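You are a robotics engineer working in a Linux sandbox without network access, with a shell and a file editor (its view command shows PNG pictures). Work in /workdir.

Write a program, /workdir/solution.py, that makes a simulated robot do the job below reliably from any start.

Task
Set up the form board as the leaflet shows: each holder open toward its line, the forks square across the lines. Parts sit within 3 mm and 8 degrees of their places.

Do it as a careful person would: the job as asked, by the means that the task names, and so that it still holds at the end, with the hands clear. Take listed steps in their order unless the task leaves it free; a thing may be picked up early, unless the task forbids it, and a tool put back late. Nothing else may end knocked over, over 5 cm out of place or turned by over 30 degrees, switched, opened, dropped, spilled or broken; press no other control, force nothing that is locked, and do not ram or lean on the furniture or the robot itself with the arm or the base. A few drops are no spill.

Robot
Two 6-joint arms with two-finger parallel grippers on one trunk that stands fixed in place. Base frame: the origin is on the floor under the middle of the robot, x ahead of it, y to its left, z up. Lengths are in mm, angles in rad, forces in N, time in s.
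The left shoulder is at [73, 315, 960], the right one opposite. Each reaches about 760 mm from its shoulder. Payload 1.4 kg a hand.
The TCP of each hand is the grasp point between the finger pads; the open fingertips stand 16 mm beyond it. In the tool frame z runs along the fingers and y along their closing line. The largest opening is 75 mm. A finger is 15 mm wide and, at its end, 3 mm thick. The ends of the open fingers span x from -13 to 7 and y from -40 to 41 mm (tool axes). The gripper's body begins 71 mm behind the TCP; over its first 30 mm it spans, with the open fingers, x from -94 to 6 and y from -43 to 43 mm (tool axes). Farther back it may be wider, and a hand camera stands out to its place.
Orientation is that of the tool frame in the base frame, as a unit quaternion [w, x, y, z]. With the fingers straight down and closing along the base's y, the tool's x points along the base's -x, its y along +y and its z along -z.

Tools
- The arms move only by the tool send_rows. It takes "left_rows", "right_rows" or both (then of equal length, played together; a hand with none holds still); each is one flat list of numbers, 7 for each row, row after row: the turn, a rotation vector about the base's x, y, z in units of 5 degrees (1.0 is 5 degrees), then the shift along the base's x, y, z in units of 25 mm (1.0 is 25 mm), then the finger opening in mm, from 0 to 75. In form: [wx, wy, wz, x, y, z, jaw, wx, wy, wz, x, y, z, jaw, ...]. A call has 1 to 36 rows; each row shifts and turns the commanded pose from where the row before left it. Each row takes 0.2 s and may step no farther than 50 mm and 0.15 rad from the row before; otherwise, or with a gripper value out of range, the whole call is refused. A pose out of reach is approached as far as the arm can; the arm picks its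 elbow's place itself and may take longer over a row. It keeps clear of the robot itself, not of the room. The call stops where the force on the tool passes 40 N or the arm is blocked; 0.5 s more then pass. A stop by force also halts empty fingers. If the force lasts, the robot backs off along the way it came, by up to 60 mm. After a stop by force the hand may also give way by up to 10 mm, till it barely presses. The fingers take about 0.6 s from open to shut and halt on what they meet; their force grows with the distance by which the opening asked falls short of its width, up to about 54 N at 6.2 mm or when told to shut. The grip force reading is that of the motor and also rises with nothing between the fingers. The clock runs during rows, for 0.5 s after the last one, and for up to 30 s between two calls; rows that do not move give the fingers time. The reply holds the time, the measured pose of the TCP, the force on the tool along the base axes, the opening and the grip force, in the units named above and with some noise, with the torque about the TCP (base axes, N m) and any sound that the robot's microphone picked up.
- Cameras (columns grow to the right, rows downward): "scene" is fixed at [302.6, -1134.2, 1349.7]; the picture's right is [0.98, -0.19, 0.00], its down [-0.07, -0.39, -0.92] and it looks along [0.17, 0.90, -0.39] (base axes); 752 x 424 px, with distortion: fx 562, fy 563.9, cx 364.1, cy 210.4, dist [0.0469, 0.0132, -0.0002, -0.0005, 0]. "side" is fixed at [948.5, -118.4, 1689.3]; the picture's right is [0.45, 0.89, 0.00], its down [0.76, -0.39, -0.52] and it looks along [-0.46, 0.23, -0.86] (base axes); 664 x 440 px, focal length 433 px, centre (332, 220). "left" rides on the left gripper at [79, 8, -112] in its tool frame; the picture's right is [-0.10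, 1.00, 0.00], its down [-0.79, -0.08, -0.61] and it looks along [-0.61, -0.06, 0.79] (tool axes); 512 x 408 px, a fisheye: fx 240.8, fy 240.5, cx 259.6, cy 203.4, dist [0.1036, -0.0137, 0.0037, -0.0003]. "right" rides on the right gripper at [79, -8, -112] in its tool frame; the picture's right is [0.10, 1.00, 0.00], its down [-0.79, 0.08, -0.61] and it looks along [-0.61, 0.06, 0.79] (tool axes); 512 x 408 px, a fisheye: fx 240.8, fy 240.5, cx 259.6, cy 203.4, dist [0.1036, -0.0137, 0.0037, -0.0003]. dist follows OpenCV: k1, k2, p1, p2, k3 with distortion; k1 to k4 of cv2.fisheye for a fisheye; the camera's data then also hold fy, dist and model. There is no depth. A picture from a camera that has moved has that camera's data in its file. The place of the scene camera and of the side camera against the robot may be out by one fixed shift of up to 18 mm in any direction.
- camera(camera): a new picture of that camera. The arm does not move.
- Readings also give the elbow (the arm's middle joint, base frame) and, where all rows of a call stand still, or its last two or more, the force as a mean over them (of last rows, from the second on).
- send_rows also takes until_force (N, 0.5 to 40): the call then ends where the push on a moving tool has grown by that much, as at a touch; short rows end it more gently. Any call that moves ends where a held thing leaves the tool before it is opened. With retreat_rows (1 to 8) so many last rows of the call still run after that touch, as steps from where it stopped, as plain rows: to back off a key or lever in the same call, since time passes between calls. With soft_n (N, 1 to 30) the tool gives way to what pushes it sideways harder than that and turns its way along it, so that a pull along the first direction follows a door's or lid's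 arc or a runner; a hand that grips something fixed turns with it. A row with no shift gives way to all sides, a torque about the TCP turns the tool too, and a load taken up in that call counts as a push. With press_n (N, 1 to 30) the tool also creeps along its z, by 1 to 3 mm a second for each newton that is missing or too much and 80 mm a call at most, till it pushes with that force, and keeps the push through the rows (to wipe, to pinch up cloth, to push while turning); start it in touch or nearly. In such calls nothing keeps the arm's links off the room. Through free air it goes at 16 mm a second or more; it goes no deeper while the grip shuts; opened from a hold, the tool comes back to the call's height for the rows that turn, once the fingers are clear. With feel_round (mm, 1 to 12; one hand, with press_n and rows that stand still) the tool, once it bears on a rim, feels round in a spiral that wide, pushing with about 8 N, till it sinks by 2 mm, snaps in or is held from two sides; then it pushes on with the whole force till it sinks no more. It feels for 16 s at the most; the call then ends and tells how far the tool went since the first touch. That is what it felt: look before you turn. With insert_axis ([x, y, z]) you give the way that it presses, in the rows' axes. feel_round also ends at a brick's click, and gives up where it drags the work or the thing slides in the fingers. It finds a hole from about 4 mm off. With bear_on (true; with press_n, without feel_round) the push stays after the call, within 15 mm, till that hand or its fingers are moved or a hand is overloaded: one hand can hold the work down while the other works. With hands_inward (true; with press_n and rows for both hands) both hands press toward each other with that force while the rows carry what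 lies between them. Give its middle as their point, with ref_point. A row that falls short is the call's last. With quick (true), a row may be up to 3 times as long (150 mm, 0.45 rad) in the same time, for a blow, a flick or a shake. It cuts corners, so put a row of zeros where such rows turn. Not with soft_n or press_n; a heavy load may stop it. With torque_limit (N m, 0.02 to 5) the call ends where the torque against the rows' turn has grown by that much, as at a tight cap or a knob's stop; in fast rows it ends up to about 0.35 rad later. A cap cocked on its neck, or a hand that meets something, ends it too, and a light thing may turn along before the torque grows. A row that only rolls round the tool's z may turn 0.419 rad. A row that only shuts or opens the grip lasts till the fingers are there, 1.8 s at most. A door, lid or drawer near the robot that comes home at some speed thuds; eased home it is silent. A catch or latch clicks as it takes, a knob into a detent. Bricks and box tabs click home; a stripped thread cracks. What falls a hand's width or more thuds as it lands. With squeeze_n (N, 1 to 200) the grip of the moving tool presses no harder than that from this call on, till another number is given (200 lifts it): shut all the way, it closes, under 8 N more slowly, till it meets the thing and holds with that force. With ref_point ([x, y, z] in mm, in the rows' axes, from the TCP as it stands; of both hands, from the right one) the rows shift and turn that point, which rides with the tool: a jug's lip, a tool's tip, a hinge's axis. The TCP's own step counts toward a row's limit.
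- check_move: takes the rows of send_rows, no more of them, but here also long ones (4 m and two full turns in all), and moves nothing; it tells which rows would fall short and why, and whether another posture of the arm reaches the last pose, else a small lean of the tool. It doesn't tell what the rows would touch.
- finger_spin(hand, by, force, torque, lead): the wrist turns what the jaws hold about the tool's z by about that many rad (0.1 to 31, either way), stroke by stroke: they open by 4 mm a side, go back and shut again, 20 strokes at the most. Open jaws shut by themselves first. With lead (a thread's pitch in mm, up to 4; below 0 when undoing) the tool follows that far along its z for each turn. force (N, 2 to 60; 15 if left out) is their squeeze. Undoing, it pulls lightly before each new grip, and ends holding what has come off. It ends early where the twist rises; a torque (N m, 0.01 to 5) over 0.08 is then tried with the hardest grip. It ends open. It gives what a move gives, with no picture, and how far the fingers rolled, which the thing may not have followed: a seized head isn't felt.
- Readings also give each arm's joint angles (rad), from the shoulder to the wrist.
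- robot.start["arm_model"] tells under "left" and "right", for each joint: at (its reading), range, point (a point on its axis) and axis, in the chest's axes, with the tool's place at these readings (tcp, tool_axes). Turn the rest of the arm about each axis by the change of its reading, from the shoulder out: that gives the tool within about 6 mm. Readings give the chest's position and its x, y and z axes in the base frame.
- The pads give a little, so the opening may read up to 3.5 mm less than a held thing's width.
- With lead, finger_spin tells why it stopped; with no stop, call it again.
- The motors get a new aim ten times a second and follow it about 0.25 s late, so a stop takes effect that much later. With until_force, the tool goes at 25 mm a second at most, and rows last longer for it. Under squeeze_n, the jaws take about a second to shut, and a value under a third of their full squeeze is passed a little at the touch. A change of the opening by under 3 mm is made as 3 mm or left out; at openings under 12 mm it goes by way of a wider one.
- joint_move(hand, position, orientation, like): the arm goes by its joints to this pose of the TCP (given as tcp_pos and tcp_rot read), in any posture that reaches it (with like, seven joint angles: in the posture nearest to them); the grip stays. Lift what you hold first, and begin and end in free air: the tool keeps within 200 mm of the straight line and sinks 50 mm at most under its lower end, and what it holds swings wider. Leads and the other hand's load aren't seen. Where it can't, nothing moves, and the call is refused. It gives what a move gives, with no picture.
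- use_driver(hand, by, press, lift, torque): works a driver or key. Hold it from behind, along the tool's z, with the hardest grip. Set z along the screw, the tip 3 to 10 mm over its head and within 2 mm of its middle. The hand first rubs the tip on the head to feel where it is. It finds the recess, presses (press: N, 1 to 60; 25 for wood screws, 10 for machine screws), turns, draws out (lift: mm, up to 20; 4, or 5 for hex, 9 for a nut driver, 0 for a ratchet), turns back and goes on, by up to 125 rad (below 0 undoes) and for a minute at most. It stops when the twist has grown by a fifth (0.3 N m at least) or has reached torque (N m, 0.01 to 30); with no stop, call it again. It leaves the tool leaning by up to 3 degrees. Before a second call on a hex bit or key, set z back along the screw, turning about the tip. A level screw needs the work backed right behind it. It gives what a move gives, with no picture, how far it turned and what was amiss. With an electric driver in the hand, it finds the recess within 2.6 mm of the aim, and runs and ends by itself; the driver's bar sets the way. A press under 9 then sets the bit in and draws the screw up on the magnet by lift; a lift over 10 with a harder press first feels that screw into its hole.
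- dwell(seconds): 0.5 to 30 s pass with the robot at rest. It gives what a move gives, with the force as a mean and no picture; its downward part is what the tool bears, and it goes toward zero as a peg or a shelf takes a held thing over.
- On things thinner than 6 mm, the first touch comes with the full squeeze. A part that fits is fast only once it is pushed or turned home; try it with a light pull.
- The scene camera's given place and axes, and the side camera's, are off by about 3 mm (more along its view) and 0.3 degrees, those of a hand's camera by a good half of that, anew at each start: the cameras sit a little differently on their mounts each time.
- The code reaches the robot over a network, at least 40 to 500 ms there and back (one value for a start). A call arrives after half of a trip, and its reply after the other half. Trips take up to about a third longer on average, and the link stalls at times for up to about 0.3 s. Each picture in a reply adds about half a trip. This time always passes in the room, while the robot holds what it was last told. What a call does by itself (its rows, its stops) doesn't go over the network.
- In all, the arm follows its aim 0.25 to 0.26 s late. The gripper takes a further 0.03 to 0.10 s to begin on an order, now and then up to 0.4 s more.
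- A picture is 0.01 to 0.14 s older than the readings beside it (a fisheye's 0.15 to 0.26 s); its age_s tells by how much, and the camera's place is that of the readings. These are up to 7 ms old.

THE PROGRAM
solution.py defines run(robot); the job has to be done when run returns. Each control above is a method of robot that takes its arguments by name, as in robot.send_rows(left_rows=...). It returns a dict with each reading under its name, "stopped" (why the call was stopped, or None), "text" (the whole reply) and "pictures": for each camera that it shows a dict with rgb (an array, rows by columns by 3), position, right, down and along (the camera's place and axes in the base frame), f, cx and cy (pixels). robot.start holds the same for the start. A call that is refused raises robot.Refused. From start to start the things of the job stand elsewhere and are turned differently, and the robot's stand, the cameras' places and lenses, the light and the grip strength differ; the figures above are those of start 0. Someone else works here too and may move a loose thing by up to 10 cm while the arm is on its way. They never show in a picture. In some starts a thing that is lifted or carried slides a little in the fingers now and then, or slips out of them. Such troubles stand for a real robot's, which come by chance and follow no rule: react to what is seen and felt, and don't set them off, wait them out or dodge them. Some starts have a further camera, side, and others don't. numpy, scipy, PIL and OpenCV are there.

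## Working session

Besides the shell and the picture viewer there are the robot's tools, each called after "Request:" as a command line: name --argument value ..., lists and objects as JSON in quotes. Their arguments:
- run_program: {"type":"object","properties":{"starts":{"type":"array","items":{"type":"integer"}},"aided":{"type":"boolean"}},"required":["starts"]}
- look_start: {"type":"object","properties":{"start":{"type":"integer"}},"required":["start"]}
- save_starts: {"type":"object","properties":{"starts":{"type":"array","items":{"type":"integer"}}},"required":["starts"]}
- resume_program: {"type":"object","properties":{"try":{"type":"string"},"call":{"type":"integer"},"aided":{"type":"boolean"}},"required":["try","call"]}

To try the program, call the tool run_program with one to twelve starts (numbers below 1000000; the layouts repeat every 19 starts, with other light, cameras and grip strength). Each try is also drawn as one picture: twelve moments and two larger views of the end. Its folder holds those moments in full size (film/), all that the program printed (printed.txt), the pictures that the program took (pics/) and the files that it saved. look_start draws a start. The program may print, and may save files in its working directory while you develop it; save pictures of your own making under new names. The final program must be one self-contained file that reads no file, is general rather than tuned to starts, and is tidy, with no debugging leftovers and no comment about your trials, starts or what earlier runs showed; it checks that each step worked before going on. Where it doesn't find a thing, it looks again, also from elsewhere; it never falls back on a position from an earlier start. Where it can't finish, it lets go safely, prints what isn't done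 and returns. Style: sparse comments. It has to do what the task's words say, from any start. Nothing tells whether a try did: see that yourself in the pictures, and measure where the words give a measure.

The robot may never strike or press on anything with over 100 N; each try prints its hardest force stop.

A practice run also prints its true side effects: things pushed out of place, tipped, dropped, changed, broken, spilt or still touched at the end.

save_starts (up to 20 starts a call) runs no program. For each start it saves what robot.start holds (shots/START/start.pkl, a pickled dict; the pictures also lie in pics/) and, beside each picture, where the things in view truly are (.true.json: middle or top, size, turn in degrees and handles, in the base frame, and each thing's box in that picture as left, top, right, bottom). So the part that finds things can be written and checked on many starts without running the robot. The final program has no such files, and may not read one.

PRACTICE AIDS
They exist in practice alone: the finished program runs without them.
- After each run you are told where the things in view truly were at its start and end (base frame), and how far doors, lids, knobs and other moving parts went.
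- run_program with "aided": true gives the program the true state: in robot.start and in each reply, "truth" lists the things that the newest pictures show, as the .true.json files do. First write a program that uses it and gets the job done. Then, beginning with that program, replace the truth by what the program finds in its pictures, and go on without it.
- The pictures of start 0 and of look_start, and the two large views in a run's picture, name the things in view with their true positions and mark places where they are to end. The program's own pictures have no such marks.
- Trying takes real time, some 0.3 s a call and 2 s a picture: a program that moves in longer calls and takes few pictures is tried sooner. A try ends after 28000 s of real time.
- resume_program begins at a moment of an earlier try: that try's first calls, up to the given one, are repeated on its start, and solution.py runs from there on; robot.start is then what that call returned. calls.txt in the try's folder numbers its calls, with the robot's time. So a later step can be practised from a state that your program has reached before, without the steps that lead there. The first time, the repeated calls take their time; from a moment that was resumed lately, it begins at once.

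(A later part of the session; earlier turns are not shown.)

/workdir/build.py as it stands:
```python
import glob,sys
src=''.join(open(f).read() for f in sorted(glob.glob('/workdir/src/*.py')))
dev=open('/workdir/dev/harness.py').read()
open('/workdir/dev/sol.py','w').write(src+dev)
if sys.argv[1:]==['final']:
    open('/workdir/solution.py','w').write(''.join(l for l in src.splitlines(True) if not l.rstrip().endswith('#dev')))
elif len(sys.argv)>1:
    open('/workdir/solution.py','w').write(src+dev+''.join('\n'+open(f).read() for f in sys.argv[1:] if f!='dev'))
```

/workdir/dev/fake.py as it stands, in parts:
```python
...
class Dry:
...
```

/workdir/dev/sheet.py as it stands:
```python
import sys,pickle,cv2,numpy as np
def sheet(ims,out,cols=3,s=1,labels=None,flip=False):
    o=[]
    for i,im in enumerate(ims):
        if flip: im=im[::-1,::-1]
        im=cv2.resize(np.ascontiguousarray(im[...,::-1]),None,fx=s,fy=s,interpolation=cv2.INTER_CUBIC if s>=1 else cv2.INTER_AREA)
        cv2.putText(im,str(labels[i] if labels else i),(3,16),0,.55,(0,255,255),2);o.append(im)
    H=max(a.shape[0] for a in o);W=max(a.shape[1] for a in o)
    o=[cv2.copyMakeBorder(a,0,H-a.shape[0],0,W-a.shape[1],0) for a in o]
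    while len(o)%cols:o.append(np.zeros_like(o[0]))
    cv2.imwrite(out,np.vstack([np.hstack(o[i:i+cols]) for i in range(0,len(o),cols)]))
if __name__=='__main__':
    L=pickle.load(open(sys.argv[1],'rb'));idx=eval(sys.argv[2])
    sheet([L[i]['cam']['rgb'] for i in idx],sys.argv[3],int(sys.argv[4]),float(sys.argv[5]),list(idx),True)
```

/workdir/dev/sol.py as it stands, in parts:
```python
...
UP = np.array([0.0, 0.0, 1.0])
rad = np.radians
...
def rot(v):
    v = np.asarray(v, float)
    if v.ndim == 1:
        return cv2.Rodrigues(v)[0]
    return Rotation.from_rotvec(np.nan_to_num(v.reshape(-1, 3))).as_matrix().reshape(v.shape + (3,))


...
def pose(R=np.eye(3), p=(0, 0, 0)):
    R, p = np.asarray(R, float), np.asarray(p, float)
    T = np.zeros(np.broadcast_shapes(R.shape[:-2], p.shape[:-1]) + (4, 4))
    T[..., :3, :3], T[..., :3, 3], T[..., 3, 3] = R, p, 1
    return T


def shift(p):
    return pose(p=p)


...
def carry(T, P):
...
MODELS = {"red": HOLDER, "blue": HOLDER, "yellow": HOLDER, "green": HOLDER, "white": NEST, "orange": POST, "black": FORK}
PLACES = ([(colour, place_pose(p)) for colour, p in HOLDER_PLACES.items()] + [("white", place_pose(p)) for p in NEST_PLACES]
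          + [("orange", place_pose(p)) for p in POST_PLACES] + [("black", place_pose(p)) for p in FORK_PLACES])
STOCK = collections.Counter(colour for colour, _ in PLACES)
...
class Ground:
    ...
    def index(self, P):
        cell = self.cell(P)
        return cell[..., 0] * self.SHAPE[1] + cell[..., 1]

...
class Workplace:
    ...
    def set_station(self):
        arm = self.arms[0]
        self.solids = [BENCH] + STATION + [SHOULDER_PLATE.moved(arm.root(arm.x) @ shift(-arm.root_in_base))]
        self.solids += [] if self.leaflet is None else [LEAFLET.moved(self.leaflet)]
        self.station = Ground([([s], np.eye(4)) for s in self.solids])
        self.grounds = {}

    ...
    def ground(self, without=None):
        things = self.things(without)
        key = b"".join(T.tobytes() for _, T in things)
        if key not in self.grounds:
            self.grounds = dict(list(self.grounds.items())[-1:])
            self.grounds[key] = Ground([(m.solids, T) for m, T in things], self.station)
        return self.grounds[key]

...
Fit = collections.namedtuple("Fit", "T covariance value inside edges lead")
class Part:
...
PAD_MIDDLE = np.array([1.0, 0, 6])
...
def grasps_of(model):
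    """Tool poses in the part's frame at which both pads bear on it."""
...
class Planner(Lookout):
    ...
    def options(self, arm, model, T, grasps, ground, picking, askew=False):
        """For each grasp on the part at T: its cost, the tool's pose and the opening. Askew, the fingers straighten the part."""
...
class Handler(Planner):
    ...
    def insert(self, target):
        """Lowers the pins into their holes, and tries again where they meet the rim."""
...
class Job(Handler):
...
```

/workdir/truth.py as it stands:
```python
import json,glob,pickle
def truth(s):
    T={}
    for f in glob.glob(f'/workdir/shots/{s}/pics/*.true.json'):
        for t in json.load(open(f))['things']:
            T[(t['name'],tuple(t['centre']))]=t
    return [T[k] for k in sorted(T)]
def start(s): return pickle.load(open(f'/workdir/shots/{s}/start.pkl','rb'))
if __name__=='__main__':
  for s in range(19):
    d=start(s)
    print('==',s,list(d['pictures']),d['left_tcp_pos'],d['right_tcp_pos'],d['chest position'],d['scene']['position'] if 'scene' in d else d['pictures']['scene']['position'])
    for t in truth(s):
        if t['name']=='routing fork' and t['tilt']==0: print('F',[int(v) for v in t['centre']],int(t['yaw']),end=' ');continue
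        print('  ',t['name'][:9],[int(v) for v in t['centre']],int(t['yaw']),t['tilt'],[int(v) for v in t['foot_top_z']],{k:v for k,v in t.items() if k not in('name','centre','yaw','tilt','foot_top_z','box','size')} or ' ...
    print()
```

```bash
cd /workdir && cat src/45_ground.py src/50_finding.py
```

```text
# ---------------------------------------------------------------- room to move

class Ground:
    """A height map of solids and parts, widened in steps so that it tells how much room a point has."""
    LOW, CELL, SHAPE = np.array([-420.0, -760]), 1.5, np.array([620, 1014])
    STEPS = np.array([0, 1, 2, 3, 5, 8, 12, 17])
    LINK_ROOM = 45.0

    def __init__(self, things, base=None):
        self.height = np.full(self.SHAPE, -200, np.float32) if base is None else base.height.copy()
        down, high = unit((1e-6, 2e-6, -1)), 400.0
        for solids, T in things:
            corners = carry(T, np.vstack([s.vertices for s in solids]))
            (i0, j0), (i1, j1) = self.cell(corners.min(0)), self.cell(corners.max(0)) + 1
            P = np.full((i1 - i0, j1 - j0, 3), high)
            P[..., :2] = self.LOW + self.CELL * np.moveaxis(np.mgrid[i0:i1, j0:j1], 0, -1)
            top = high - depth(solids, carry(inv(T), P), down @ T[:3, :3])
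            self.height[i0:i1, j0:j1] = np.maximum(self.height[i0:i1, j0:j1], top)

    def cell(self, P):
        return np.clip((P[..., :2] - self.LOW) / self.CELL + 0.5, 0, self.SHAPE - 1).astype(np.int32)

    def index(self, P):
        cell = self.cell(P)
        return cell[..., 0] * self.SHAPE[1] + cell[..., 1]

    def widened(self):
        maps = [self.height]
        for r in list(np.diff(self.STEPS)) + [int(self.LINK_ROOM / self.CELL) - self.STEPS[-1]]:
            x, y = np.mgrid[-r:r + 1, -r:r + 1]
            maps.append(cv2.dilate(maps[-1], (np.hypot(x, y) < r + 0.45).astype(np.uint8)))
        return np.stack(maps[:-1], -1).reshape(-1, len(self.STEPS)), maps[-2].ravel(), maps[-1].ravel()

    def top(self, P):
        return self.height.ravel()[self.index(P)]

    def room(self, P):
        """About how far each point is from everything, up to 25 mm."""
        tops, widest, _ = self.widened
        k, z, reach = self.index(P), P[..., 2], self.STEPS * self.CELL
        room = np.full(z.shape, reach[-1])
        near = z - widest[k] < reach[-1]
        room[near] = np.minimum(z[near, None] - tops[k[near]], reach).max(1)
        return room

    def link_room(self, P):
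        return P[..., 2] - self.widened[2][self.index(P)] - self.LINK_ROOM + 10

    def in_sight(self, P, rays):
        """Whether the ways from the points along the rays are open."""
        ways = [P + rays * d for d in (10, 20, 32, 48, 70, 100, 140, 190)]
        return np.all([W[..., 2] > self.top(W) for W in ways], axis=0)

# ---------------------------------------------------------------- what the pixels speak for

HUES = {"red": (1, 9), "orange": (23, 8), "yellow": (51, 10), "green": (127, 14), "blue": (230, 16)}


def ramp(x, a, b):
    return np.clip((x - a) / (b - a), 0, 1)


def disc(r):
    return cv2.getStructuringElement(cv2.MORPH_ELLIPSE, (2 * r + 1, 2 * r + 1))


def shrunk(mask, r):
    return cv2.erode(mask.astype(np.uint8), disc(r)) > 0


class Evidence:
    """Per pixel, from -100 to 100, how much it speaks for each colour being there instead of the bare station."""

    def __init__(self, view, solids, balls):
        lens, eye = view.lens, view.T[:3, 3].astype(np.float32)
        rays = (lens.grid[::2, ::2] @ view.T[:3, :3].T).astype(np.float32)
        hits = np.array([s.hit(eye, rays) for s in solids])
        far = np.minimum(hits.min(0), FAR)
        tag = np.where(far < FAR, np.array([s.tag for s in solids])[hits.argmin(0)], "")
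        for ball in balls - eye:
            covered = (rays @ ball > np.sqrt(max(ball @ ball - 65 ** 2, 1))) & (far > norm(ball))
            far[covered], tag[covered] = norm(ball), "arm"
        P = eye + rays * far[..., None]
        slack = int(np.clip(1.5 + 1.5 * np.sqrt(np.trace(view.doubt(carry(view.T, 250 * UP))[3:, 3:])), 2, 6))
        inside = lens.inside(np.stack(np.meshgrid(*map(np.arange, lens.size)), -1))
        free = inside & (view.hand == FAR)
        bench = lens.full((tag == "bench") & (P[..., 2] > TABLE - 1) & (np.abs(P[..., :2] - (120, 0)) < (320, 675)).all(-1))
        top = ((tag == "board") | (tag == "rack")) & (P[..., 2] > -0.1)
        ink = sample(INK, (P[..., :2] + INK_ORIGIN)[..., ::-1]) < slack * far / lens.focal[0]
        self.bench, top = shrunk(bench & free, slack), shrunk(lens.full(top) & free, slack)
        self.plain = top & ~lens.full(ink)
        self.open = lens.full(np.isin(tag, ("bench", "board", "rack", ""))) & free
        self.front = np.where(inside, np.minimum(lens.full(far), view.hand), 0).astype(np.uint16)

        whites = view.arm.whites or [np.full(3, view.white)]
        hue, saturation, value = cv2.split(cv2.cvtColor(view.rgb / np.median(whites, 0).astype(np.float32), cv2.COLOR_RGB2HSV))
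        lit, strong = ramp(value, 0.03, 0.09), ramp(saturation, 0.44, 0.6)
        member = {c: strong * ramp(np.abs((hue - h + 180) % 360 - 180), w + 6, w) for c, (h, w) in HUES.items()}
        maps = {c: lit * (2 * m - 1) for c, m in member.items()}
        maps["mat"] = ramp(saturation, 0.14, 0.24) * ramp(np.abs(hue - 162), 28, 18) * lit
        neutral = np.maximum(ramp(saturation, 0.25, 0.13), ramp(saturation * value, 0.05, 0.025))
        shade = 1 - value / (cv2.morphologyEx(value, cv2.MORPH_CLOSE, np.ones((17, 17))) + 0.01)
        wide_shade = 1 - value / (cv2.morphologyEx(value, cv2.MORPH_CLOSE, np.ones((49, 49))) + 0.01)

        def against_ground(could_be, on_top, on_ink=0.0):
            sure = np.where(self.bench, 1, np.where(self.plain, on_top, on_ink * top))
            return could_be * (1 + sure) - 1

        maps["white"] = against_ground(neutral * ramp(value, 0.14, 0.3), 0.9 * ramp(wide_shade, 0.07, 0.2) - 0.2)
        maps["black"] = against_ground(neutral * ramp(value, 0.38, 0.24), 1, 0.6)
        maps["steel"] = against_ground(np.maximum(neutral * (0.7 + 0.3 * ramp(value, 0.1, 0.2)), 0.6 * ramp(value, 0.25, 0.15)),
                                       1.7 * ramp(shade, 0.08, 0.26) - 0.7)
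        maps["bore"] = 2 * ramp(shade, 0.15, 0.45) * ramp(value, 0.6, 0.4) - 1
        self.maps = {c: (100 * m).astype(np.int8) for c, m in maps.items()}

    def cover(self, view, model, T):
        """Leaves out what a held part hides."""
        hidden = np.zeros(self.front.shape, np.uint8)
        cv2.fillConvexPoly(hidden, cv2.convexHull(view.project(carry(T, model.hull)).astype(np.int32)), 1)
        hidden = ~shrunk(hidden == 0, 6)
        self.front[hidden], self.open[hidden] = 0, False


class Patch:
    """A straightened cut-out of a picture round a point, on which poses of one part are scored."""

    def __init__(self, view, centre, radius, colour, things):
        self.view, self.colour, self.model = view, colour, MODELS[colour]
        self.eye, evidence = view.T[:3, 3], view.evidence
        to = centre - self.eye
        self.frame = pose(align(view.T[:3, 2], unit(to)) @ view.T[:3, :3], self.eye)
        self.focal = min(1.1 * view.lens.focal[0], 1.3 * norm(to))
        self.half = int(self.focal * radius / norm(to)) + 2
        xy = np.moveaxis(np.mgrid[-self.half:self.half + 1, -self.half:self.half + 1][::-1], 0, -1) / self.focal
        local = unit(np.dstack([xy, np.ones(xy.shape[:2])]))
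        rays = local @ self.frame[:3, :3].T
        uv = view.lens.project(rays @ view.T[:3, :3]).astype(np.float32)

        def cut(image, how=cv2.INTER_LINEAR):
            return cv2.remap(image.astype(np.float32), uv, None, how)

        front, taken = cut(evidence.front, cv2.INTER_NEAREST), np.zeros(xy.shape[:2], bool)
        for model, T in things:
            near = norm(np.cross(rays, carry(T, model.middle) - self.eye)) < model.radius
            if near.any():
                there = depth(model.solids, carry(inv(T), self.eye), rays[near] @ T[:3, :3])
                front[near] = np.minimum(front[near], there)
                taken[near] |= np.isfinite(there) & (model is self.model or colour in ("white", "black"))
        front[[0, -1]] = front[:, [0, -1]] = 0
        self.front = (cv2.erode(front, np.ones((2, 2))) * local[..., 2] + 2.5).astype(np.float32).ravel()
        taken = ~shrunk(~taken, 2)
        maps = np.array([cut(evidence.maps[c]) / 100 for c in (colour, "steel", "bore")])
        maps = np.where(taken, np.minimum(maps, 0), maps)

        self.image = view.rgb
        image = np.log(cut(self.image) + 40)
        gx, gy = (cv2.Sobel(image, cv2.CV_32F, *d) / 8 for d in ((1, 0), (0, 1)))
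        field = np.dstack([(gy * gy - gx * gx).mean(2), -2 * (gx * gy).mean(2)])
        size = np.sqrt(norm(field)) + 1e-6
        weight = ramp(size, 0.006, 0.04) * (size / cv2.dilate(size, np.ones((3, 3)))) ** 1.5
        own = np.maximum(cut(evidence.bench | evidence.plain), ramp(cv2.dilate(maps[0], disc(2)), 0, 0.6))
        if colour in HUES:
            own = np.maximum(ramp(cv2.dilate(maps[0], disc(2)), 0, 0.6), 0.5 * own)
        field *= (weight * (0.3 + 0.7 * own) * ~taken / size ** 2)[..., None]
        self.maps = [np.ravel([cv2.GaussianBlur(m, (0, 0), s) for m in maps]) for s in (0.5, 1.3)]
        self.fields = [(cv2.GaussianBlur(field, (0, 0), s) * gain).reshape(-1, 2) for s, gain in ((0.7, 1.2), (1.8, 1.7))]
        self.worth = min((240 / norm(to)) ** 2, 1.3)

    def measure(self, T, coarse=0):
        """Per pose: the evidence inside the outline, that of the edges, and how much of the part is in sight."""
        t, side = self.model.templates, 2 * self.half + 1
        M = (inv(self.frame) @ T).astype(np.float32)
        R, p = np.swapaxes(M[:, :3, :3], 1, 2), M[:, None, :3, 3]
        k = (-(R @ (M[:, :3, :3] @ self.model.middle + M[:, :3, 3])[..., None])[..., 0] @ SIGHTS.T).argmax(1)

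        def place(P):
            X = P @ R + p
            xy = X[..., :2] / np.maximum(X[..., 2:], 1)
            at = np.clip(xy * np.float32(self.focal) + np.float32(self.half + 0.5), 0, side - 1).astype(np.int32)
            index = at[..., 1] * side + at[..., 0]
            return xy, index, X[..., 2] < self.front[index]

        _, index, seen = place(t.spots[k])
        area = t.areas[k] * seen
        inside = (area * self.maps[coarse][index + t.tags[k] * side * side]).sum(1)
        xy, index, seen = place(t.points[k])
        along = t.along[k] @ R
        dx, dy = (along[..., i] - along[..., 2] * xy[..., i] for i in (0, 1))
        length, field = np.hypot(dx, dy) + 1e-9, self.fields[coarse][index]
        match = np.maximum((field[..., 0] * (dx * dx - dy * dy) + field[..., 1] * 2 * dx * dy) / length, 0)
        edges = ((match - 0.2 * length) * seen * t.weights[k]).sum(1)
        return inside * self.model.boost, edges * self.model.boost, area.sum(1) / t.areas[k].sum(1)


def match(patches, T, coarse=0):
    total = sum(p.worth * (inside + 0.6 * edges) for p in patches for inside, edges, _ in [p.measure(T, coarse)])
    return total / sum(p.worth for p in patches)


# ---------------------------------------------------------------- fitting a part's pose

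def support_gap(model, T, solids):
    """How far the part is above what could bear it; below zero it is sunk in."""
    P = carry(T, model.few_points)
    gap = distance(solids, P)
    sunk = (gap < 0) & (P[..., 2] > -17) & (model.few_points[:, 2] < -0.5)
    if sunk.any():
        gap[sunk] = np.maximum(gap[sunk], 6 - HOLES.query(P[sunk][:, :2], distance_upper_bound=20)[0])
    return gap.min(-1)


def moved_about(T, centre, step):
    """Poses turned about a point of theirs and shifted, both in the outer frame's axes."""
    R, at = rot(step[..., :3]) @ T[..., :3, :3], carry(T, centre) + step[..., 3:]
    return pose(R, at - R @ centre)


def climb(score, T, centre, spread, random, counts, coarse_rounds, brood=14):
    """Improves the best poses by shrinking random steps; score takes poses and whether the search is still coarse."""
    value = score(T, 1)
    for k, count in enumerate(counts):
        T = T[np.argsort(-value)[:count]]
        steps = random.normal(size=(len(T), brood + 2 * k, 6)) * spread * 0.75 ** k
        steps *= random.random(steps.shape) < 0.6
        steps[:, 0] = 0
        tried = moved_about(T[:, None], centre, steps)
        values = score(tried.reshape(-1, 4, 4), int(k < coarse_rounds)).reshape(len(T), -1)
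        T, value = tried[np.arange(len(T)), values.argmax(1)], values.max(1)
    order = np.argsort(-value)
    return T[order], value[order]


def distinct(model, T, count):
    kept = [0]
    for k in range(1, len(T)):
        if len(kept) < count and model.apart(T[kept], T[k])[1].min() > 0.45:
            kept.append(k)
    return kept


def edge_pulls(patch, T, reach):
    """Least-squares rows that pull the part's edges onto the picture's, for a step as in moved_about."""
    view, model = patch.view, patch.model
    edge = model.outline(carry(inv(T), patch.eye))
    X = carry(inv(patch.frame) @ T, edge.points)
    at = np.clip(X[:, :2] / X[:, 2:] * patch.focal + patch.half + 0.5, 0, 2 * patch.half).astype(int)
    seen = X[:, 2] < patch.front[at @ (1, 2 * patch.half + 1)] - 1
    W, along = carry(T, edge.points[seen]), edge.along[seen] @ T[:3, :3].T
    uv = view.project(W)
    tangent = view.project(W + along) - uv
    n = unit(tangent)[:, ::-1] * (1, -1)
    steps = np.arange(-reach - 1, reach + 1.1, 0.5)
    profile = sample(patch.image, uv[:, None] + steps[:, None] * n[:, None])
    slope = norm(profile[:, 2:] - profile[:, :-2])
    offset, height, _ = peak(slope * np.exp(-0.3 * (steps[1:-1] / reach) ** 2), steps[1:-1])
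    good = height > 4
    weight = (ramp(height, 2, 14) * np.sqrt(np.minimum(norm(tangent) / 4, 1)) * (0.6 + 0.4 * edge.rim[seen]))[good]
    W, uv, n, offset = W[good], uv[good], n[good], offset[good]
    slopes = np.stack([((view.project(W + 0.01 * d) - uv) * n).sum(1) / 0.01 for d in np.eye(3)], 1)
    rows = np.c_[np.cross(W - carry(T, model.centre), slopes), slopes, offset]
    return rows * (weight / 0.6 / (1 + (offset / (0.5 * reach)) ** 2))[:, None]


def polish(patches, T, prior, pulls=None):
    """Fits the edges to below a pixel. prior is the covariance of T; pulls gives further rows for a pose."""
    model, start, root = patches[0].model, T, np.linalg.inv(np.linalg.cholesky(prior))
    for reach in (2.5, 2, 2, 1.5, 1.5):
        gone = np.r_[rotvec(T[:3, :3] @ start[:3, :3].T), carry(T, model.centre) - carry(start, model.centre)]
        rows = [np.c_[root, -root @ gone]] + ([pulls(T)] if pulls else [])
        for patch in patches:
            reduced = np.linalg.qr(np.vstack([edge_pulls(patch, T, reach), np.zeros((7, 7))]), mode="r")[:6]
            centre = carry(T, model.centre)
            sight = np.r_[0, 0, 0, unit(centre - patch.eye)] * 0.012 * norm(centre - patch.eye)
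            noise = np.diag([1e-4] * 3 + [0.02] * 3) + np.outer(sight, sight)
            if patch is not patches[-1]:
                noise += patch.view.doubt(centre) + patches[-1].view.doubt(centre)
            rows.append(np.linalg.solve(np.linalg.cholesky(np.eye(6) + reduced[:, :6] @ noise @ reduced[:, :6].T), reduced))
        A = np.vstack(rows)
        covariance = np.linalg.inv(A[:, :6].T @ A[:, :6])
        T = moved_about(T, model.centre, covariance @ A[:, :6].T @ A[:, 6])
    return T, covariance


def hole_of(model, T):
    """The pose in which the part would sit if its pins are in holes now, else None."""
    tips = carry(T, model.pins - PIN_LENGTH * UP)
    gap, k = HOLES.query(tips[:, :2])
    if gap.max() > 5 or tips[:, 2].max() > -5 or T[2, 2] < 0.95 or len(set(k)) < len(k):
        return None
    holes = HOLE_MARKS[k] * (1, 1, 0)
    way = holes[1] - holes[0] if len(k) > 1 else T[:3, 0]
    return pose(rot(UP * np.arctan2(way[1], way[0])), holes.mean(0))


def resting_pulls(model, solids):
    """Rows for polish that keep a part on what bears it, or in its holes."""
    def pulls(T):
        seat, lever = hole_of(model, T), T[:3, 3] - carry(T, model.centre)
        rows, lean = [], np.cross(T[:3, 2], UP)
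        if seat is not None:
            rows += [np.r_[np.cross(lever, d), d, d @ (seat - T)[:3, 3]] / s for d, s in zip(np.eye(3), (0.5, 0.5, 3))]
        else:
            gap = support_gap(model, T, solids)
            rows.append(np.r_[0, 0, 0, UP, -gap] / (0.7 + 0.25 * gap ** 2))
        if seat is not None or T[2, 2] > np.cos(0.14):
            spread = 0.008 if seat is not None else 0.006 + 2 * lean @ lean
            rows += [np.r_[d, 0, 0, 0, d @ lean] / spread for d in np.eye(3)[:2]]
        return np.array(rows)
    return pulls


def seeds_near(model, centre, random, count=1500):
    R = Rotation.random(count, random_state=random).as_matrix()
    R[::5] = rot(UP * random.uniform(0, 2 * PI, (len(R[::5]), 1)))
    scatter = {"post": 7, "fork": 4}.get(model.kind, 4)
    seeds = [pose(R, centre + random.normal(size=(count, 3)) * scatter - R @ model.centre)]
    if len(model.pins) == 1:
        yaws = rot(UP * np.arange(0, PI, 0.15 if model.symmetry else 9)[:, None])
        seeds += [pose(yaws, (*HOLES.data[k], 0)) for k in HOLES.query_ball_point(centre[:2], 25)]
    return np.concatenate(seeds + [T[None] for _, T in PLACES if norm(T[:2, 3] - centre[:2]) < 25])


def blobs(view, colour):
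    """Rays through the middles of the patches of a colour, and how far the station lies behind them."""
    e = view.evidence
    mask = cv2.morphologyEx(((e.maps[colour] > 25) & e.open).astype(np.uint8), cv2.MORPH_CLOSE, disc(1))
    count, labels, _, middles = cv2.connectedComponentsWithStats(cv2.morphologyEx(mask, cv2.MORPH_OPEN, disc(1)))
    pixels = np.bincount(labels[e.maps[colour] > 62], minlength=count)
    rays, eye = view.rays(middles[1:]), view.T[:3, 3]
    reach = eye[2] / np.maximum(-rays[:, 2], 1e-3)
    area = pixels[1:] * (reach / view.lens.focal[0]) ** 2
    keep = (reach < 520) & (area > (50 if colour == "black" else 110)) & (area < 9000)
    return rays[keep], reach[keep]
```

```bash
cd /workdir && for s in 38 40 57 76 78 97; do echo == $s; grep -v " try " runs/012_start$s/log.txt | sed -E 's/ +/ /g; s/\[ /[/g; s/ \]/]/g' | cut -c1-170 | head -14; done
```

```text
== 38
[36] === orange [-177 327 22] tilt 0 left cost 0.8 tool tilt 30 grasp at [0. 0. 24.] dir [-0.5 0. -0.9] y [0. 1. 0.] DIRECT [25. 94. 0.] t 91 cpu 27
[38] before pick orange [-177.7 328.3 22.2] tilt 0 yaw 63.2 [0.71 0.46 0.38 0.25] err [0.3 0.3 -0.2] tilt 0/0 dyaw 0.0 
[41] at grasp [-0.06 0.07 0.03 0.56 -1.48 0.09] opening 42
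[42] gripped 11.5 of 13
[43] hold fresh w 11.5 change [-0.2 0.2 -0.1 0. -0.2 -0.1] [0.39 0.25 0.76] reg 0.1 err [0.6 -0.7 -1.6] tilt 0/0 dyaw 0.0
[46] hold later w 11.5 change [0.1 -0.3 -0. -0.2 0.1 0.3] [0.36 0.19 0.71] reg 0.2 err [0.1 0.4 -2.4] tilt 1/0 dyaw 0.0
[46] review white [-192.89 132.43 8.13] [0.01 0.06 1. 0.58] [0.13 0.06 0.09 0.25] [0.17 0.]
[65] hold later w 11.5 change [-0.1 0.9 -0.1 0.2 0. 0.5] [0.37 0.2 0.73] reg 0.2 err [-0.3 -0.5 -3.] tilt 1/1 dyaw 0.0
[65] review white [-192.89 132.43 8.13] [-0.04 0.05 0.91 0.58] [0.1 0.03 0.1 0.25] [0.19 0.]
[84] hold later w 11.5 change [0. 0.5 -0. 0. -0. 0.1] [0.36 0.19 0.74] reg 0.2 err [0.5 -0.9 -2.9] tilt 1/1 dyaw 0.0
[84] review white [-192.89 132.43 8.13] [0. 0.05 0.79 0.58] [0.13 0.08 0.11 0.07] [0.14 0.]
[103] hold later w 11.5 change [0.1 -1.2 0.1 0.1 0. -0.7] [0.38 0.2 0.76] reg 0.4 err [0.5 0.1 -2.6] tilt 1/1 dyaw 0.0
[103] review white [-192.89 132.43 8.13] [-0. 0.05 0.84 0.58] [0.11 0.05 0.11 0.25] [0.15 0.]
[122] hold later w 11.5 change [0. 1.2 -0. 0. -0. 0.7] [0.38 0.2 0.74] reg 0.0 err [0.5 -0.6 -2.9] tilt 1/0 dyaw 0.0
== 40
[36] === orange [-179 148 22] tilt 0 left cost 0.8 tool tilt 30 grasp at [0. 0. 24.] dir [-0.5 0. -0.9] y [0. 1. 0.] DIRECT [-27. -12. 0.] t 80 cpu 25
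[38] before pick orange [-179.9 148.9 22.5] tilt 0 yaw 88.9 [0.83 0.59 0.38 0.25] err [0.1 -0.1 0.1] tilt 0/0 dyaw 0.0 
[39] at grasp [-0.05 -0.17 0.09 -0.98 0.58 0.38] opening 42
[40] gripped 11.5 of 13
[41] hold fresh w 11.5 change [0.1 -0.7 0.1 -1. 0.3 -0.9] [0.39 0.26 0.76] reg 0.1 err [-0.2 0.6 -1.5] tilt 1/0 dyaw 0.0
[44] hold later w 11.5 change [0. 0.2 0. 0. -0.2 0.2] [0.36 0.19 0.73] reg 0.1 err [-0.1 0.2 -1.1] tilt 0/0 dyaw 0.0
[63] hold later w 11.5 change [-0.1 0. 0. 0.1 -0.3 -0.3] [0.37 0.17 0.76] reg 0.3 err [0.1 0.2 -2.3] tilt 0/1 dyaw 0.0
[82] hold later w 11.5 change [0.2 0.3 0.1 0. -0.1 0.3] [0.37 0.18 0.74] reg 0.2 err [0.1 -0.4 -2.1] tilt 0/0 dyaw 0.0
[101] hold later w 11.5 change [0.1 -0.3 0.1 0.2 -0.1 -0.3] [0.38 0.18 0.77] reg 0.2 err [0.7 0.3 -1.3] tilt 1/1 dyaw 0.0
[120] hold later w 11.5 change [0.1 0.3 0.1 -0.2 0. 0.4] [0.38 0.19 0.77] reg 0.5 err [0.1 -0.3 -1.9] tilt 1/1 dyaw 0.0
[139] hold later w 11.5 change [0.2 0.3 0.2 -0. -0.3 0.2] [0.38 0.19 0.76] reg 0.2 err [-0.1 -0.8 -1.9] tilt 0/1 dyaw 0.0
[158] hold later w 11.5 change [0.1 -0.1 0.1 -0. 0. 0.] [0.39 0.19 0.77] reg 0.4 err [0.9 0. -2.4] tilt 1/1 dyaw 0.0
[177] hold later w 11.5 change [0.2 0.1 0.2 0.1 -0.1 -0.1] [0.38 0.18 0.76] reg 0.3 err [1. -0.8 -2.2] tilt 0/1 dyaw 0.0
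[196] hold later w 11.5 change [0.1 -0.5 0.1 0.1 0.1 -0.4] [0.38 0.19 0.76] reg 0.2 err [0.6 -0.9 -1.1] tilt 0/1 dyaw 0.0
== 57
[36] === white [-193 132 8] tilt 0 left cost 0.4 tool tilt 7 grasp at [0. 0. 17.] dir [0.1 0. -1.] y [0. 1. 0.] DIRECT [0. 22. 0.] t 92 cpu 28
[38] before pick white [-193. 132.6 8.1] tilt 0 yaw 57.1 [0.68 0.51 0.27 0.25] err [-0. -0.4 -0.] tilt 0/0 dyaw 0.0 
[39] at grasp [-0.31 0.16 -0.18 -0.02 0.53 -1.03] opening 46
[40] gripped 22.3 of 24
[41] hold fresh w 22.3 change [-0.1 -0.4 0. -0.2 0.2 -0.1] [0.14 0.09 0.91] reg 0.1 err [-0.4 -0.8 -0.5] tilt 1/1 dyaw 0.0
[44] hold later w 22.3 change [-0.3 0.7 0. -0. -0. -0.2] [0.01 0.07 0.91] reg 0.1 err [0.5 0.5 -0.4] tilt 1/1 dyaw 0.0
[63] hold later w 22.3 change [-0.1 1.2 0. 0. -0.1 -0.1] [0.01 0.05 0.92] reg 0.3 err [0.6 -0.3 -1.1] tilt 1/1 dyaw 0.0
[82] hold later w 22.3 change [-0. 0.2 0. -0. 0. 0.1] [0. 0.04 0.92] reg 0.1 err [-0.2 -0.3 -0.8] tilt 1/1 dyaw 0.0
[101] hold later w 22.3 change [0. 0.9 0. 0.1 -0.1 0.2] [0. 0.06 0.94] reg 0.1 err [-0.2 0.6 -1.3] tilt 1/1 dyaw 0.0
[120] hold later w 22.3 change [-0.2 -0.8 0.1 -0.1 0. -0.3] [0.02 0.06 0.94] reg 0.3 err [-0.4 -0.2 -1.1] tilt 1/2 dyaw 0.0
[139] hold later w 22.3 change [0. 0.1 0. -0. -0.1 -0.] [0.03 0.05 0.94] reg 0.2 err [0.2 -0.3 -0.4] tilt 0/2 dyaw 0.0
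[158] hold later w 22.3 change [-0.2 1.5 0.1 0.1 0.4 0.3] [0.02 0.09 0.94] reg 0.1 err [0.4 -0.1 -1.] tilt 2/1 dyaw 0.0
[177] hold later w 22.3 change [-0.2 -0. 0.1 0. 0.1 0.] [0.03 0.09 0.92] reg 0.1 err [0.1 -0.1 -0.7] tilt 0/3 dyaw 0.0
[196] hold later w 22.3 change [-0.1 -1. 0. -0.1 -0. -0.1] [0.05 0.08 0.91] reg 0.2 err [0.5 0. -1.5] tilt 1/3 dyaw 0.0
== 76
[34] === black [24 362 8] tilt 0 left cost 2.0 tool tilt 15 grasp at [-5. 0. 12.] dir [0.3 0. -1.] y [0. 1. 0.] DIRECT [0. 140. 0.] t 74 cpu 26
[36] review black [75.09 362.04 8.72] [0.07 0.14 0.62 0.9] [0.31 0.35 0.43 0.05] [9.63 1.55]
[36] review white [48.19 254.91 9.15] [0.17 0.06 1. 0.57] [0.42 0.31 0.14 0.07] [1.24 3.14]
[36] before pick black [24.9 362.2 8.7] tilt 0 yaw 0.5 [0.99 0.76 0.38 0.25] err [-0.1 0.2 1.3] tilt 0/0 dyaw 0.5 
[39] at grasp [-0.07 -0.07 0.1 1.41 1.05 1.72] opening 36
[40] gripped 13.0 of 13.6
[41] hold fresh w 13.0 change [-0. -2.3 -0.1 -1.2 0.1 -0.5] [0.18 -0.01 0.82] reg 0.1 err [-1.1 0.9 0.9] tilt 2/0 dyaw 0.3
[41] review white [48.19 254.91 9.15] [-0.04 0.06 1. 0.57] [0.23 0.11 0.19 0.18] [1.26 3.14]
[44] truth err [0.1 0.6 1.] tilt 0/1 dyaw 0.1
[63] truth err [-0.8 1. 1.3] tilt 0/1 dyaw 0.2
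[82] truth err [-0.5 0.6 0.6] tilt 0/0 dyaw 0.3
[101] truth err [-0.1 0.3 0.9] tilt 1/1 dyaw -0.4
[120] truth err [-0.5 0.6 1.] tilt 0/1 dyaw -0.4
[139] truth err [-0.2 0.9 0.9] tilt 0/0 dyaw 0.1
== 78
[36] === black [24 308 8] tilt 0 left cost 2.6 tool tilt 22 grasp at [-5. 0. 12.] dir [0.4 0. -0.9] y [0. 1. 0.] DIRECT [0. -75. 0.] t 79 cpu 30
[38] before pick black [24.9 308.2 8.2] tilt 0 yaw -179.5 [0.79 0.6 0.34 0.25] err [-0.2 0.2 0.8] tilt 0/0 dyaw 0.5 
[39] at grasp [-0.21 -0.12 0.01 0.11 -0.01 -1.18] opening 36
[40] gripped 13.0 of 13.6
[41] hold fresh w 13.0 change [-0.1 -0.1 -0.2 -1. 0.3 -0.5] [0.24 0. 0.83] reg 0.2 err [0.3 0.4 -0.4] tilt 0/0 dyaw 0.8
[44] truth err [0.9 0.1 -0.6] tilt 0/0 dyaw 0.2
[63] truth err [0.6 0.4 -0.8] tilt 0/0 dyaw -0.1
[82] truth err [0.8 0.1 -0.9] tilt 1/1 dyaw -0.2
[101] truth err [0.8 0.6 -0.7] tilt 1/1 dyaw -0.4
[120] truth err [0.8 0.5 -0.8] tilt 1/1 dyaw -0.2
[139] truth err [0.5 0.5 -0.8] tilt 1/1 dyaw -0.4
[158] truth err [0.4 0.2 -0.5] tilt 1/1 dyaw 0.5
[177] truth err [0.4 -0.2 -0.1] tilt 3/2 dyaw -0.3
[196] truth err [0.7 0.3 0.2] tilt 1/1 dyaw 0.4
== 97
[36] === green [-172 -359 5] tilt 0 right cost 1.0 tool tilt 23 grasp at [-9. 0. 16.] dir [-0.4 0. -0.9] y [0. 1. 0.] DIRECT [80. -200. 0.] t 88 cpu 26
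[39] before pick green [-172.9 -359.9 6.] tilt 0 yaw -57.1 [0.93 0.68 0.39 0.25] err [0.1 0.1 -0.2] tilt 0/0 dyaw -0.1 
[42] at grasp [0. -0.08 -0.04 -1.81 1.25 -0.79] opening 58
[43] gripped 35.3 of 35.6
[44] hold fresh w 35.3 change [0.2 -3. -0.2 -0.4 0.2 -0.1] [0.51 0.28 0.94] reg 0.2 err [0.6 -0.9 -0.7] tilt 3/0 dyaw 0.2
[47] hold later w 35.3 change [0. -0.9 -0.2 -0.3 0.2 -0.] [0.47 0.28 0.94] reg 0.2 err [-1. 0.2 -1.5] tilt 2/2 dyaw -0.2
[66] hold later w 35.3 change [-0. -0.1 -0. -0.6 -0.1 0.6] [0.48 0.3 0.96] reg 0.1 err [-1.3 0.1 -3.2] tilt 1/3 dyaw 0.3
[85] hold later w 35.3 change [-0. 0.1 0.2 -1.3 -0.1 3.8] [0.58 0.31 0.94] reg 0.2 err [-0.5 0.1 -1.3] tilt 1/2 dyaw -0.2
[104] hold later w 35.3 change [0.2 -2.2 0.3 -1.3 0.1 1.7] [0.71 0.29 0.91] reg 0.4 err [-0.9 1. -4.3] tilt 2/1 dyaw 0.1
[123] hold later w 35.3 change [-0. 1. -0.1 0.3 -0. -0.1] [0.58 0.3 0.94] reg 0.3 err [-0.4 0.2 -3.3] tilt 1/2 dyaw 0.1
[142] hold later w 35.3 change [-0.1 -0.4 0. -0.1 0. 0.2] [0.65 0.28 0.94] reg 0.2 err [-0.5 0.7 -4.] tilt 2/1 dyaw -0.1
[161] hold later w 35.3 change [-0. -0.3 -0. -0.1 0. -0.] [0.73 0.32 0.91] reg 0.2 err [-0.6 0.1 -4.] tilt 0/3 dyaw -0.3
[180] hold later w 35.3 change [0.2 -0.2 0.2 -0.1 -0. -0.1] [0.72 0.32 0.91] reg 0.2 err [-0.8 0.4 -3.8] tilt 1/2 dyaw -0.1
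[199] hold later w 35.3 change [-0.1 0.5 -0.1 0.1 -0.1 -0.1] [0.63 0.29 0.96] reg 0.2 err [-1. 0.8 -3.7] tilt 1/3 dyaw 0.0
```

```bash
cd /workdir/dev && cat cr.py && python3 cr.py 012_start59 38 42 && cp ../v/s.png ../v/s1.png && ls ../runs/012_start38/crops ../runs/012_start57/crops | head -40
```

```text
import sys,glob,cv2,os
from sheet import sheet
ims=[];lab=[]
for n in sys.argv[2:]:
    for f in sorted(glob.glob(f'/workdir/runs/{sys.argv[1]}/crops/{int(n):04d}_*.jpg')): ims.append(cv2.imread(f)[...,::-1]);lab.append(os.path.basename(f)[:-4])
sheet(ims,'/workdir/v/s.png',5,1,lab)
../runs/012_start38/crops:
0038_bef.jpg
0043_hold.jpg
0046_hold.jpg
0065_hold.jpg
0084_hold.jpg
0103_hold.jpg
0122_hold.jpg
0141_hold.jpg
0160_hold.jpg
0179_hold.jpg
0198_hold.jpg
0217_hold.jpg
0236_hold.jpg
0255_hold.jpg

../runs/012_start57/crops:
0038_bef.jpg
0041_hold.jpg
0044_hold.jpg
0063_hold.jpg
0082_hold.jpg
0101_hold.jpg
0120_hold.jpg
0139_hold.jpg
0158_hold.jpg
0177_hold.jpg
0196_hold.jpg
0215_hold.jpg
0234_hold.jpg
0253_hold.jpg
```

```bash
cd /workdir/dev && cat p3.py views.py fake.py; ls; ls ../runs
```

```text
from p2 import *
from sheet import sheet
def why(w,p,n=8):
    g=grasps_of(p.model);ground=w.ground(p);tools=(spins(p.model,p.T)[:,None]@g.tools).reshape(-1,4,4);sp=np.tile(span(p.model,g.tools),len(tools)//len(g.tools))
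    print(p.colour,p.centre,'axes',p.T[:3,:3].T.round(2).tolist())
    for arm in w.arms:
        k=np.flatnonzero((tools[:,2,2]<-.15)&(abs(tools[:,2,1])<.9));T=tools[k]
        q=arm.solve(shift(way_up(T)*np.array([0,35])[:,None,None])@T,rough=True);sl=joint_room(q).min(0);ok=sl>0
        if not ok.any(): print(arm.name,'no reach');continue
        T,k,sl,q=T[ok],k[ok],sl[ok],q[0,ok];rb=ground.room(carry(T,BODY_POINTS));body=rb.min(1)-3;link=ground.link_room(arm.links(q)[1][:,5:]).min(1)
        fing=np.array([min(ground.room(carry(t,finger_points(s+x))+3*UP).min() for x in (0,11)) for t,s in zip(T,sp[k])])
        m=np.min([body-3,link-3,fing-3,(sl-.045)*100],0)
        for i in np.argsort(-m)[:n]: print(' ',arm.name[0],'tilt %.0f'%np.degrees(np.arccos(-T[i,2,2])),'z',T[i,:3,2].round(2),'y',T[i,:3,1].round(2),'span %.0f slack %.2f body %.0f link %.0f fing %.1f'%(sp[k[i]],sl[i],body[i],link[i],fing[i]),BODY_POINTS[rb[i].argmin()].astype(int))
if __name__=='__main__':
    d=sys.argv[1];w=scene(d);c=np.array(eval(sys.argv[2]));p=min(w.parts,key=lambda p:norm(p.centre[:2]-c));print('leaflet',w.leaflet[:2,3],np.degrees(w.leaflet[1,0]));why(w,p)
    w2=world_of('../runs/'+d)
    for v in w2.views: v.arm.replace(v,[])
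    w2.leaflet=w.leaflet;w2.set_station();w2.read_views(w2.views)
    L=surface_points([LEAFLET.moved(w.leaflet)],12);L=L[np.sort(L@LEAFLET.moved(w.leaflet).normals.T+LEAFLET.moved(w.leaflet).offsets,1)[:,-2]>-.1]
    sheet([overlay(v,[(p.model,p.T)],p.centre,100,2,L) for v in w2.best_views(w2.views,p.centre,[],3)],'../v/s.png',3,1)
from sol import *
import pickle,os,time
class Fake:
    def __init__(s,start): s.start=start
def world_of(d,upto=None):
    """re-register the hand pictures of a recorded run"""
    C=load_calls(d);w=Workplace(Fake(C[0][2]));A={a.name:a for a in w.arms}
    w.picture(A['right'],C[0][2]).call=0;A['left'].adopt(A['right']);w.set_station()
    for i,(n,kw,r) in enumerate(C[1:upto],1):
        if n=='camera': w.picture(A[kw['camera']],r).call=i
        elif 'left_joint angles' in r:
            for a in A.values():
                a.read(r);a.aim=a.q+a.lead(a.q,a.way)
    w.C=C;return w
# kinematic stand-in for the robot: perfect joints, pictures are blank
from sol import *
import sys;sys.path.insert(0,'..')
from truth import start,truth
class Dry:
    class Refused(Exception): pass
    def __init__(s,n):
        s.start=start(n);s.r=dict(s.start);s.B=true_board({'truth':truth(n)});s.clock=0;s.log=[]
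        s.T={h:forward(SIDE[h],np.delete(np.array(s.r[h+'_joint angles'],float),2))[0] for h in SIDE}
    def send_rows(s,**kw):
        for h in SIDE:
            if h+'_rows' in kw:
                for r in np.reshape(kw[h+'_rows'],(-1,7)):
                    s.T[h]=pose(rot(r[:3]*rad(5))@s.T[h][:3,:3],s.T[h][:3,3]+25*r[3:6]);s.clock+=.2
                s.r[h+'_joint angles']=np.insert(inverse(SIDE[h],s.T[h]),2,0);s.r[h+'_gripper_width']=r[6]
        s.clock+=.8;s.r.update(stopped=None,pictures={},clock=s.clock);return dict(s.r)
def dry_world(n):
    rb=Dry(n);w=Workplace(rb)
    for a in w.arms:
        a.root_guess=shift(a.root_in_base-rb.B);a.x[6:30]=0;a.leads*=0;a.learn_lead=lambda w:0
        def look(things=(),held=None,reply=None,a=a):
            class V: pass
            v=V();v.T=a.tool@a.given_mount;v.sure=v.placed=True;v.arm=a;a.fixes.append(0);return v
        a.look=look
    w.set_station();return w
if __name__=='__main__':
    import time
    for n in map(int,sys.argv[1:]):
        w=dry_world(n);t=time.time();P=w.bench_points();w.survey(P,1.1,least=6)
        cov=sum(np.minimum(w.sight(v.arm,v.T[None],P,w.ground())[0],.7) for v in w.views)
        print(n,''.join(v.arm.name[0] for v in w.views),w.robot.clock,time.time()-t,len(P),(cov<.3).sum(),(cov<.8).sum(),len(FINGER_POINTS),len(BODY_POINTS))
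        print(P[cov<.3][:,:2].astype(int).tolist()[:40])
__pycache__
board.py
cal.pkl
cal1.py
cal2.py
col.py
cr.py
e1.py
e2.py
e3.py
e4.py
fake.py
geo.py
harness.py
jd.py
kin.py
lg.sh
mos0.py
ortho.py
p1.py
p2.py
p3.py
rect.py
sheet.py
sol.py
t1.py
t2.py
t4.py
views.py
z1.py
z10.py
z2.py
z3.py
z4.py
z5.py
z6.py
z7.py
z8.py
z9.py
003_start0
004_start0
005_start0
006_start0
006_start1
006_start2
007_start1
007_start2
007_start3
007_start7
008_start2
008_start3
009_start2
010_start19
010_start20
010_start21
010_start22
010_start23
010_start24
010_start25
011_start19
011_start21
012_start38
012_start40
012_start57
012_start59
012_start76
012_start78
012_start97
```

View /workdir/runs/012_start76/film.png

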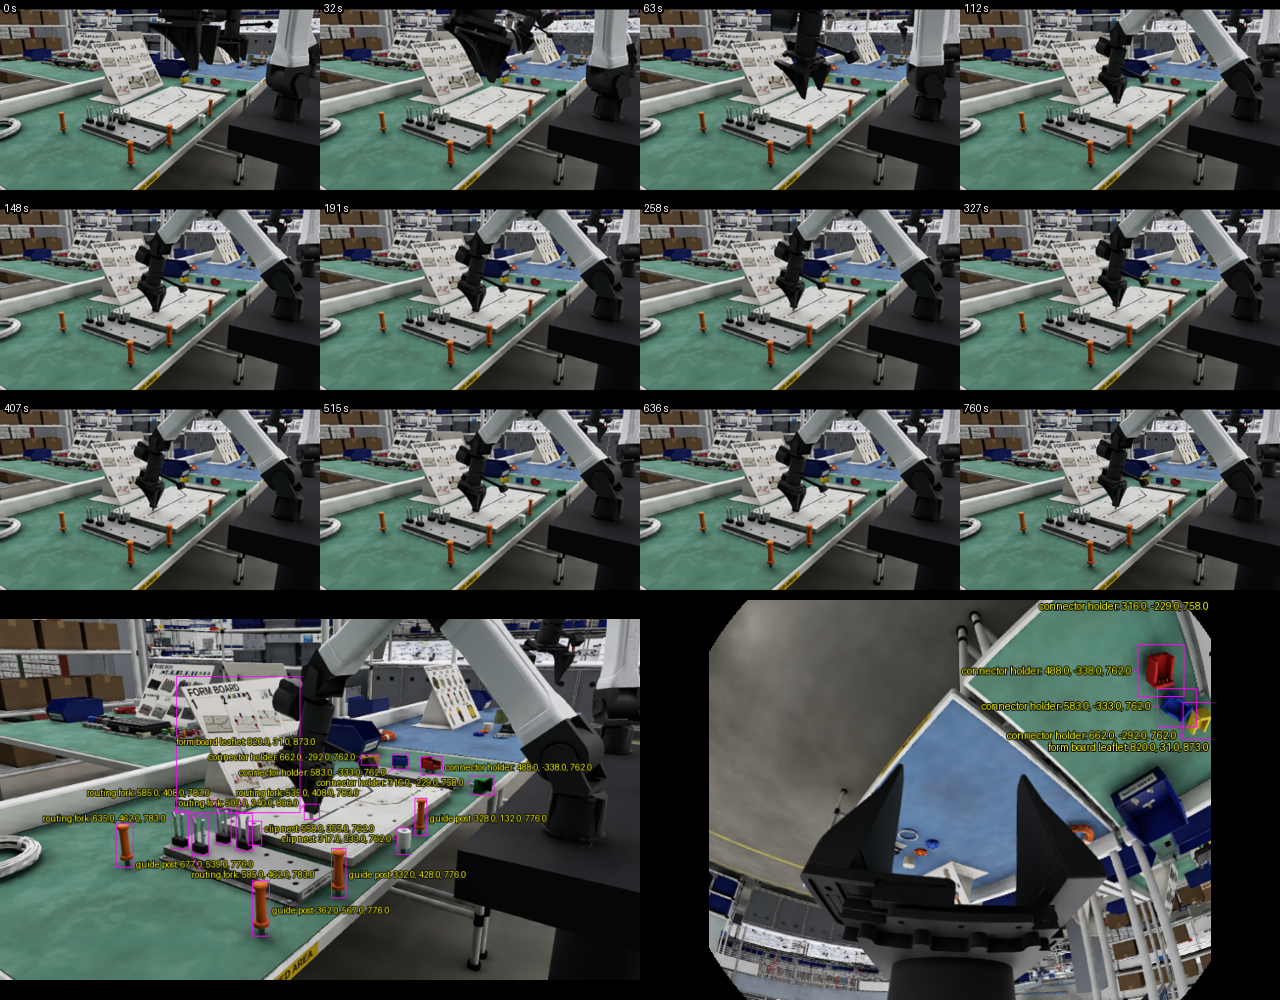

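```bash
cd /workdir/dev && export OMP_NUM_THREADS=1 OPENBLAS_NUM_THREADS=1 && cat p2.py | head -30; cat > f1.py <<'E'
from sol import *
import sys;sys.path.insert(0,'..')
from truth import start,truth
from fake import Dry
def ideal(n):
    rb=Dry(n);w=Job(rb)
    for a in w.arms: a.root_guess=shift(a.root_in_base-rb.B)
    L=[t for t in truth(n) if 'leaflet' in t['name']]
    if L:
        t=L[0];R=rot(UP*rad(t['yaw']+90));w.leaflet=pose(R,(np.array(t['centre'])-rb.B-R@(96,0,0))*(1,1,0))
    else: w.leaflet=shift((230,0,0))
    w.set_station();return w
def put(w,c,T): p=Part(c,Fit(T,None,1,1,1,1),0);w.parts.append(p);return p
if __name__=='__main__':
  for n in map(int,sys.argv[1:]):
    w=ideal(n);print('layout',n,w.robot.B[:2],w.leaflet[:2,3].round())
    for c,T in sorted(PLACES,key=lambda p:(list(STOCK).index(p[0]),-p[1][0,3])):
        m=MODELS[c];g=grasps_of(m);s=''
        best=np.inf
        for a in w.arms:
            cost,tools,_=w.options(a,m,T,g.tools,w.ground(),False);tot=cost+g.costs;k=tot.argmin();best=min(best,tot[k])
            s+=' %s n%3d '%(a.name[0],np.isfinite(cost).sum())+('cost %.1f tilt %.0f y %s at %s'%(tot[k],np.degrees(np.arccos(-tools[k][2,2])),g.tools[k][:3,1].round(),carry(g.tools[k],PAD_MIDDLE).round()) if np.isfinite(tot[k]) else '')
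        if best>3: print('  ',c,T[:2,3],s)
        put(w,c,T)
E
python3 ../build.py; python3 f1.py $(seq 0 18)
```

```text
# plans through whole jobs on perceived scenes, moving parts ideally
from views import *
import sys,views;views.Workplace=Planner
def scene(d):
    f=f'../runs/{d}/scene.pkl'
    if not os.path.exists(f):
        w=world_of('../runs/'+d);w.take_stock();dump_scene(w,f)
    S=pickle.load(open(f,'rb'));w=Planner(Fake(next(iter_calls('../runs/'+d))[2]))
    for a,(x,g) in zip(w.arms,S['arms']): a.x=x;a.root_guess=g;a.q=w.parked(a)
    w.leaflet=S['leaflet'];w.set_station();w.parts=[Part(c,Fit(*f),0) for c,f in S['parts']];return w
def whole(w):
    done=[];out=[]
    for colour,goal in PLACES:
        txt=colour[:3]
        for n in range(5):
            loose=[p for p in w.parts if p.colour==colour and p not in done];s=w.plan(loose,goal)
            if s is None: txt+=' NONE'+str([(p.centre.astype(int).tolist(),len(w.picks(p,w.ground(p)))) for p in loose]);break
            txt+=' %s%.1f/%d'%(s.arm.name[0],s.cost,np.degrees(np.arccos(-s.pick[2,2])));s.part.T=s.target
            if s.target is goal: done.append(s.part);break
            txt+='>'
        out.append(txt)
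    return ' | '.join(out)
if __name__=='__main__':
  for d in sys.argv[1:]:
    w=scene(d);t=time.time();print(d,whole(w),'%.0fs'%(time.time()-t))
layout 0 [510. 100.] [230.   0.]
   black [66. 70.]  r n  0  l n  8 cost 3.1 tilt 8 y [0. 1. 0.] at [ 0.  0. 12.]
layout 1 [ 410. -100.] [230.   0.]
layout 2 [460.   0.] [230.   0.]
layout 3 [460. -50.] [230.   0.]
layout 4 [460.  50.] [230.   0.]
layout 5 [460. -50.] [230.   0.]
layout 6 [ 460. -100.] [230.   0.]
layout 7 [ 460. -100.] [230.   0.]
layout 8 [460. -50.] [230.   0.]
layout 9 [ 410. -100.] [230.   0.]
layout 10 [460. -50.] [183.  13.]
layout 11 [560. -50.] [230.   0.]
   blue [118.  70.]  r n  0  l n  2 cost 4.1 tilt 52 y [-0. -1.  0.] at [ 9.  0. 16.]
   black [66. 70.]  r n  0  l n  0 
layout 12 [360. -50.] [230.   0.]
layout 13 [ 510. -100.] [230.   0.]
layout 14 [510.  50.] [230.   0.]
   black [66. 70.]  r n  0  l n  2 cost 3.9 tilt 8 y [0. 1. 0.] at [ 5.  0. 12.]
layout 15 [ 460. -150.] [230.   0.]
layout 16 [410. 100.] [230.   0.]
layout 17 [460. -50.] [230.   0.]
layout 18 [ 460. -150.] [230.   0.]
```

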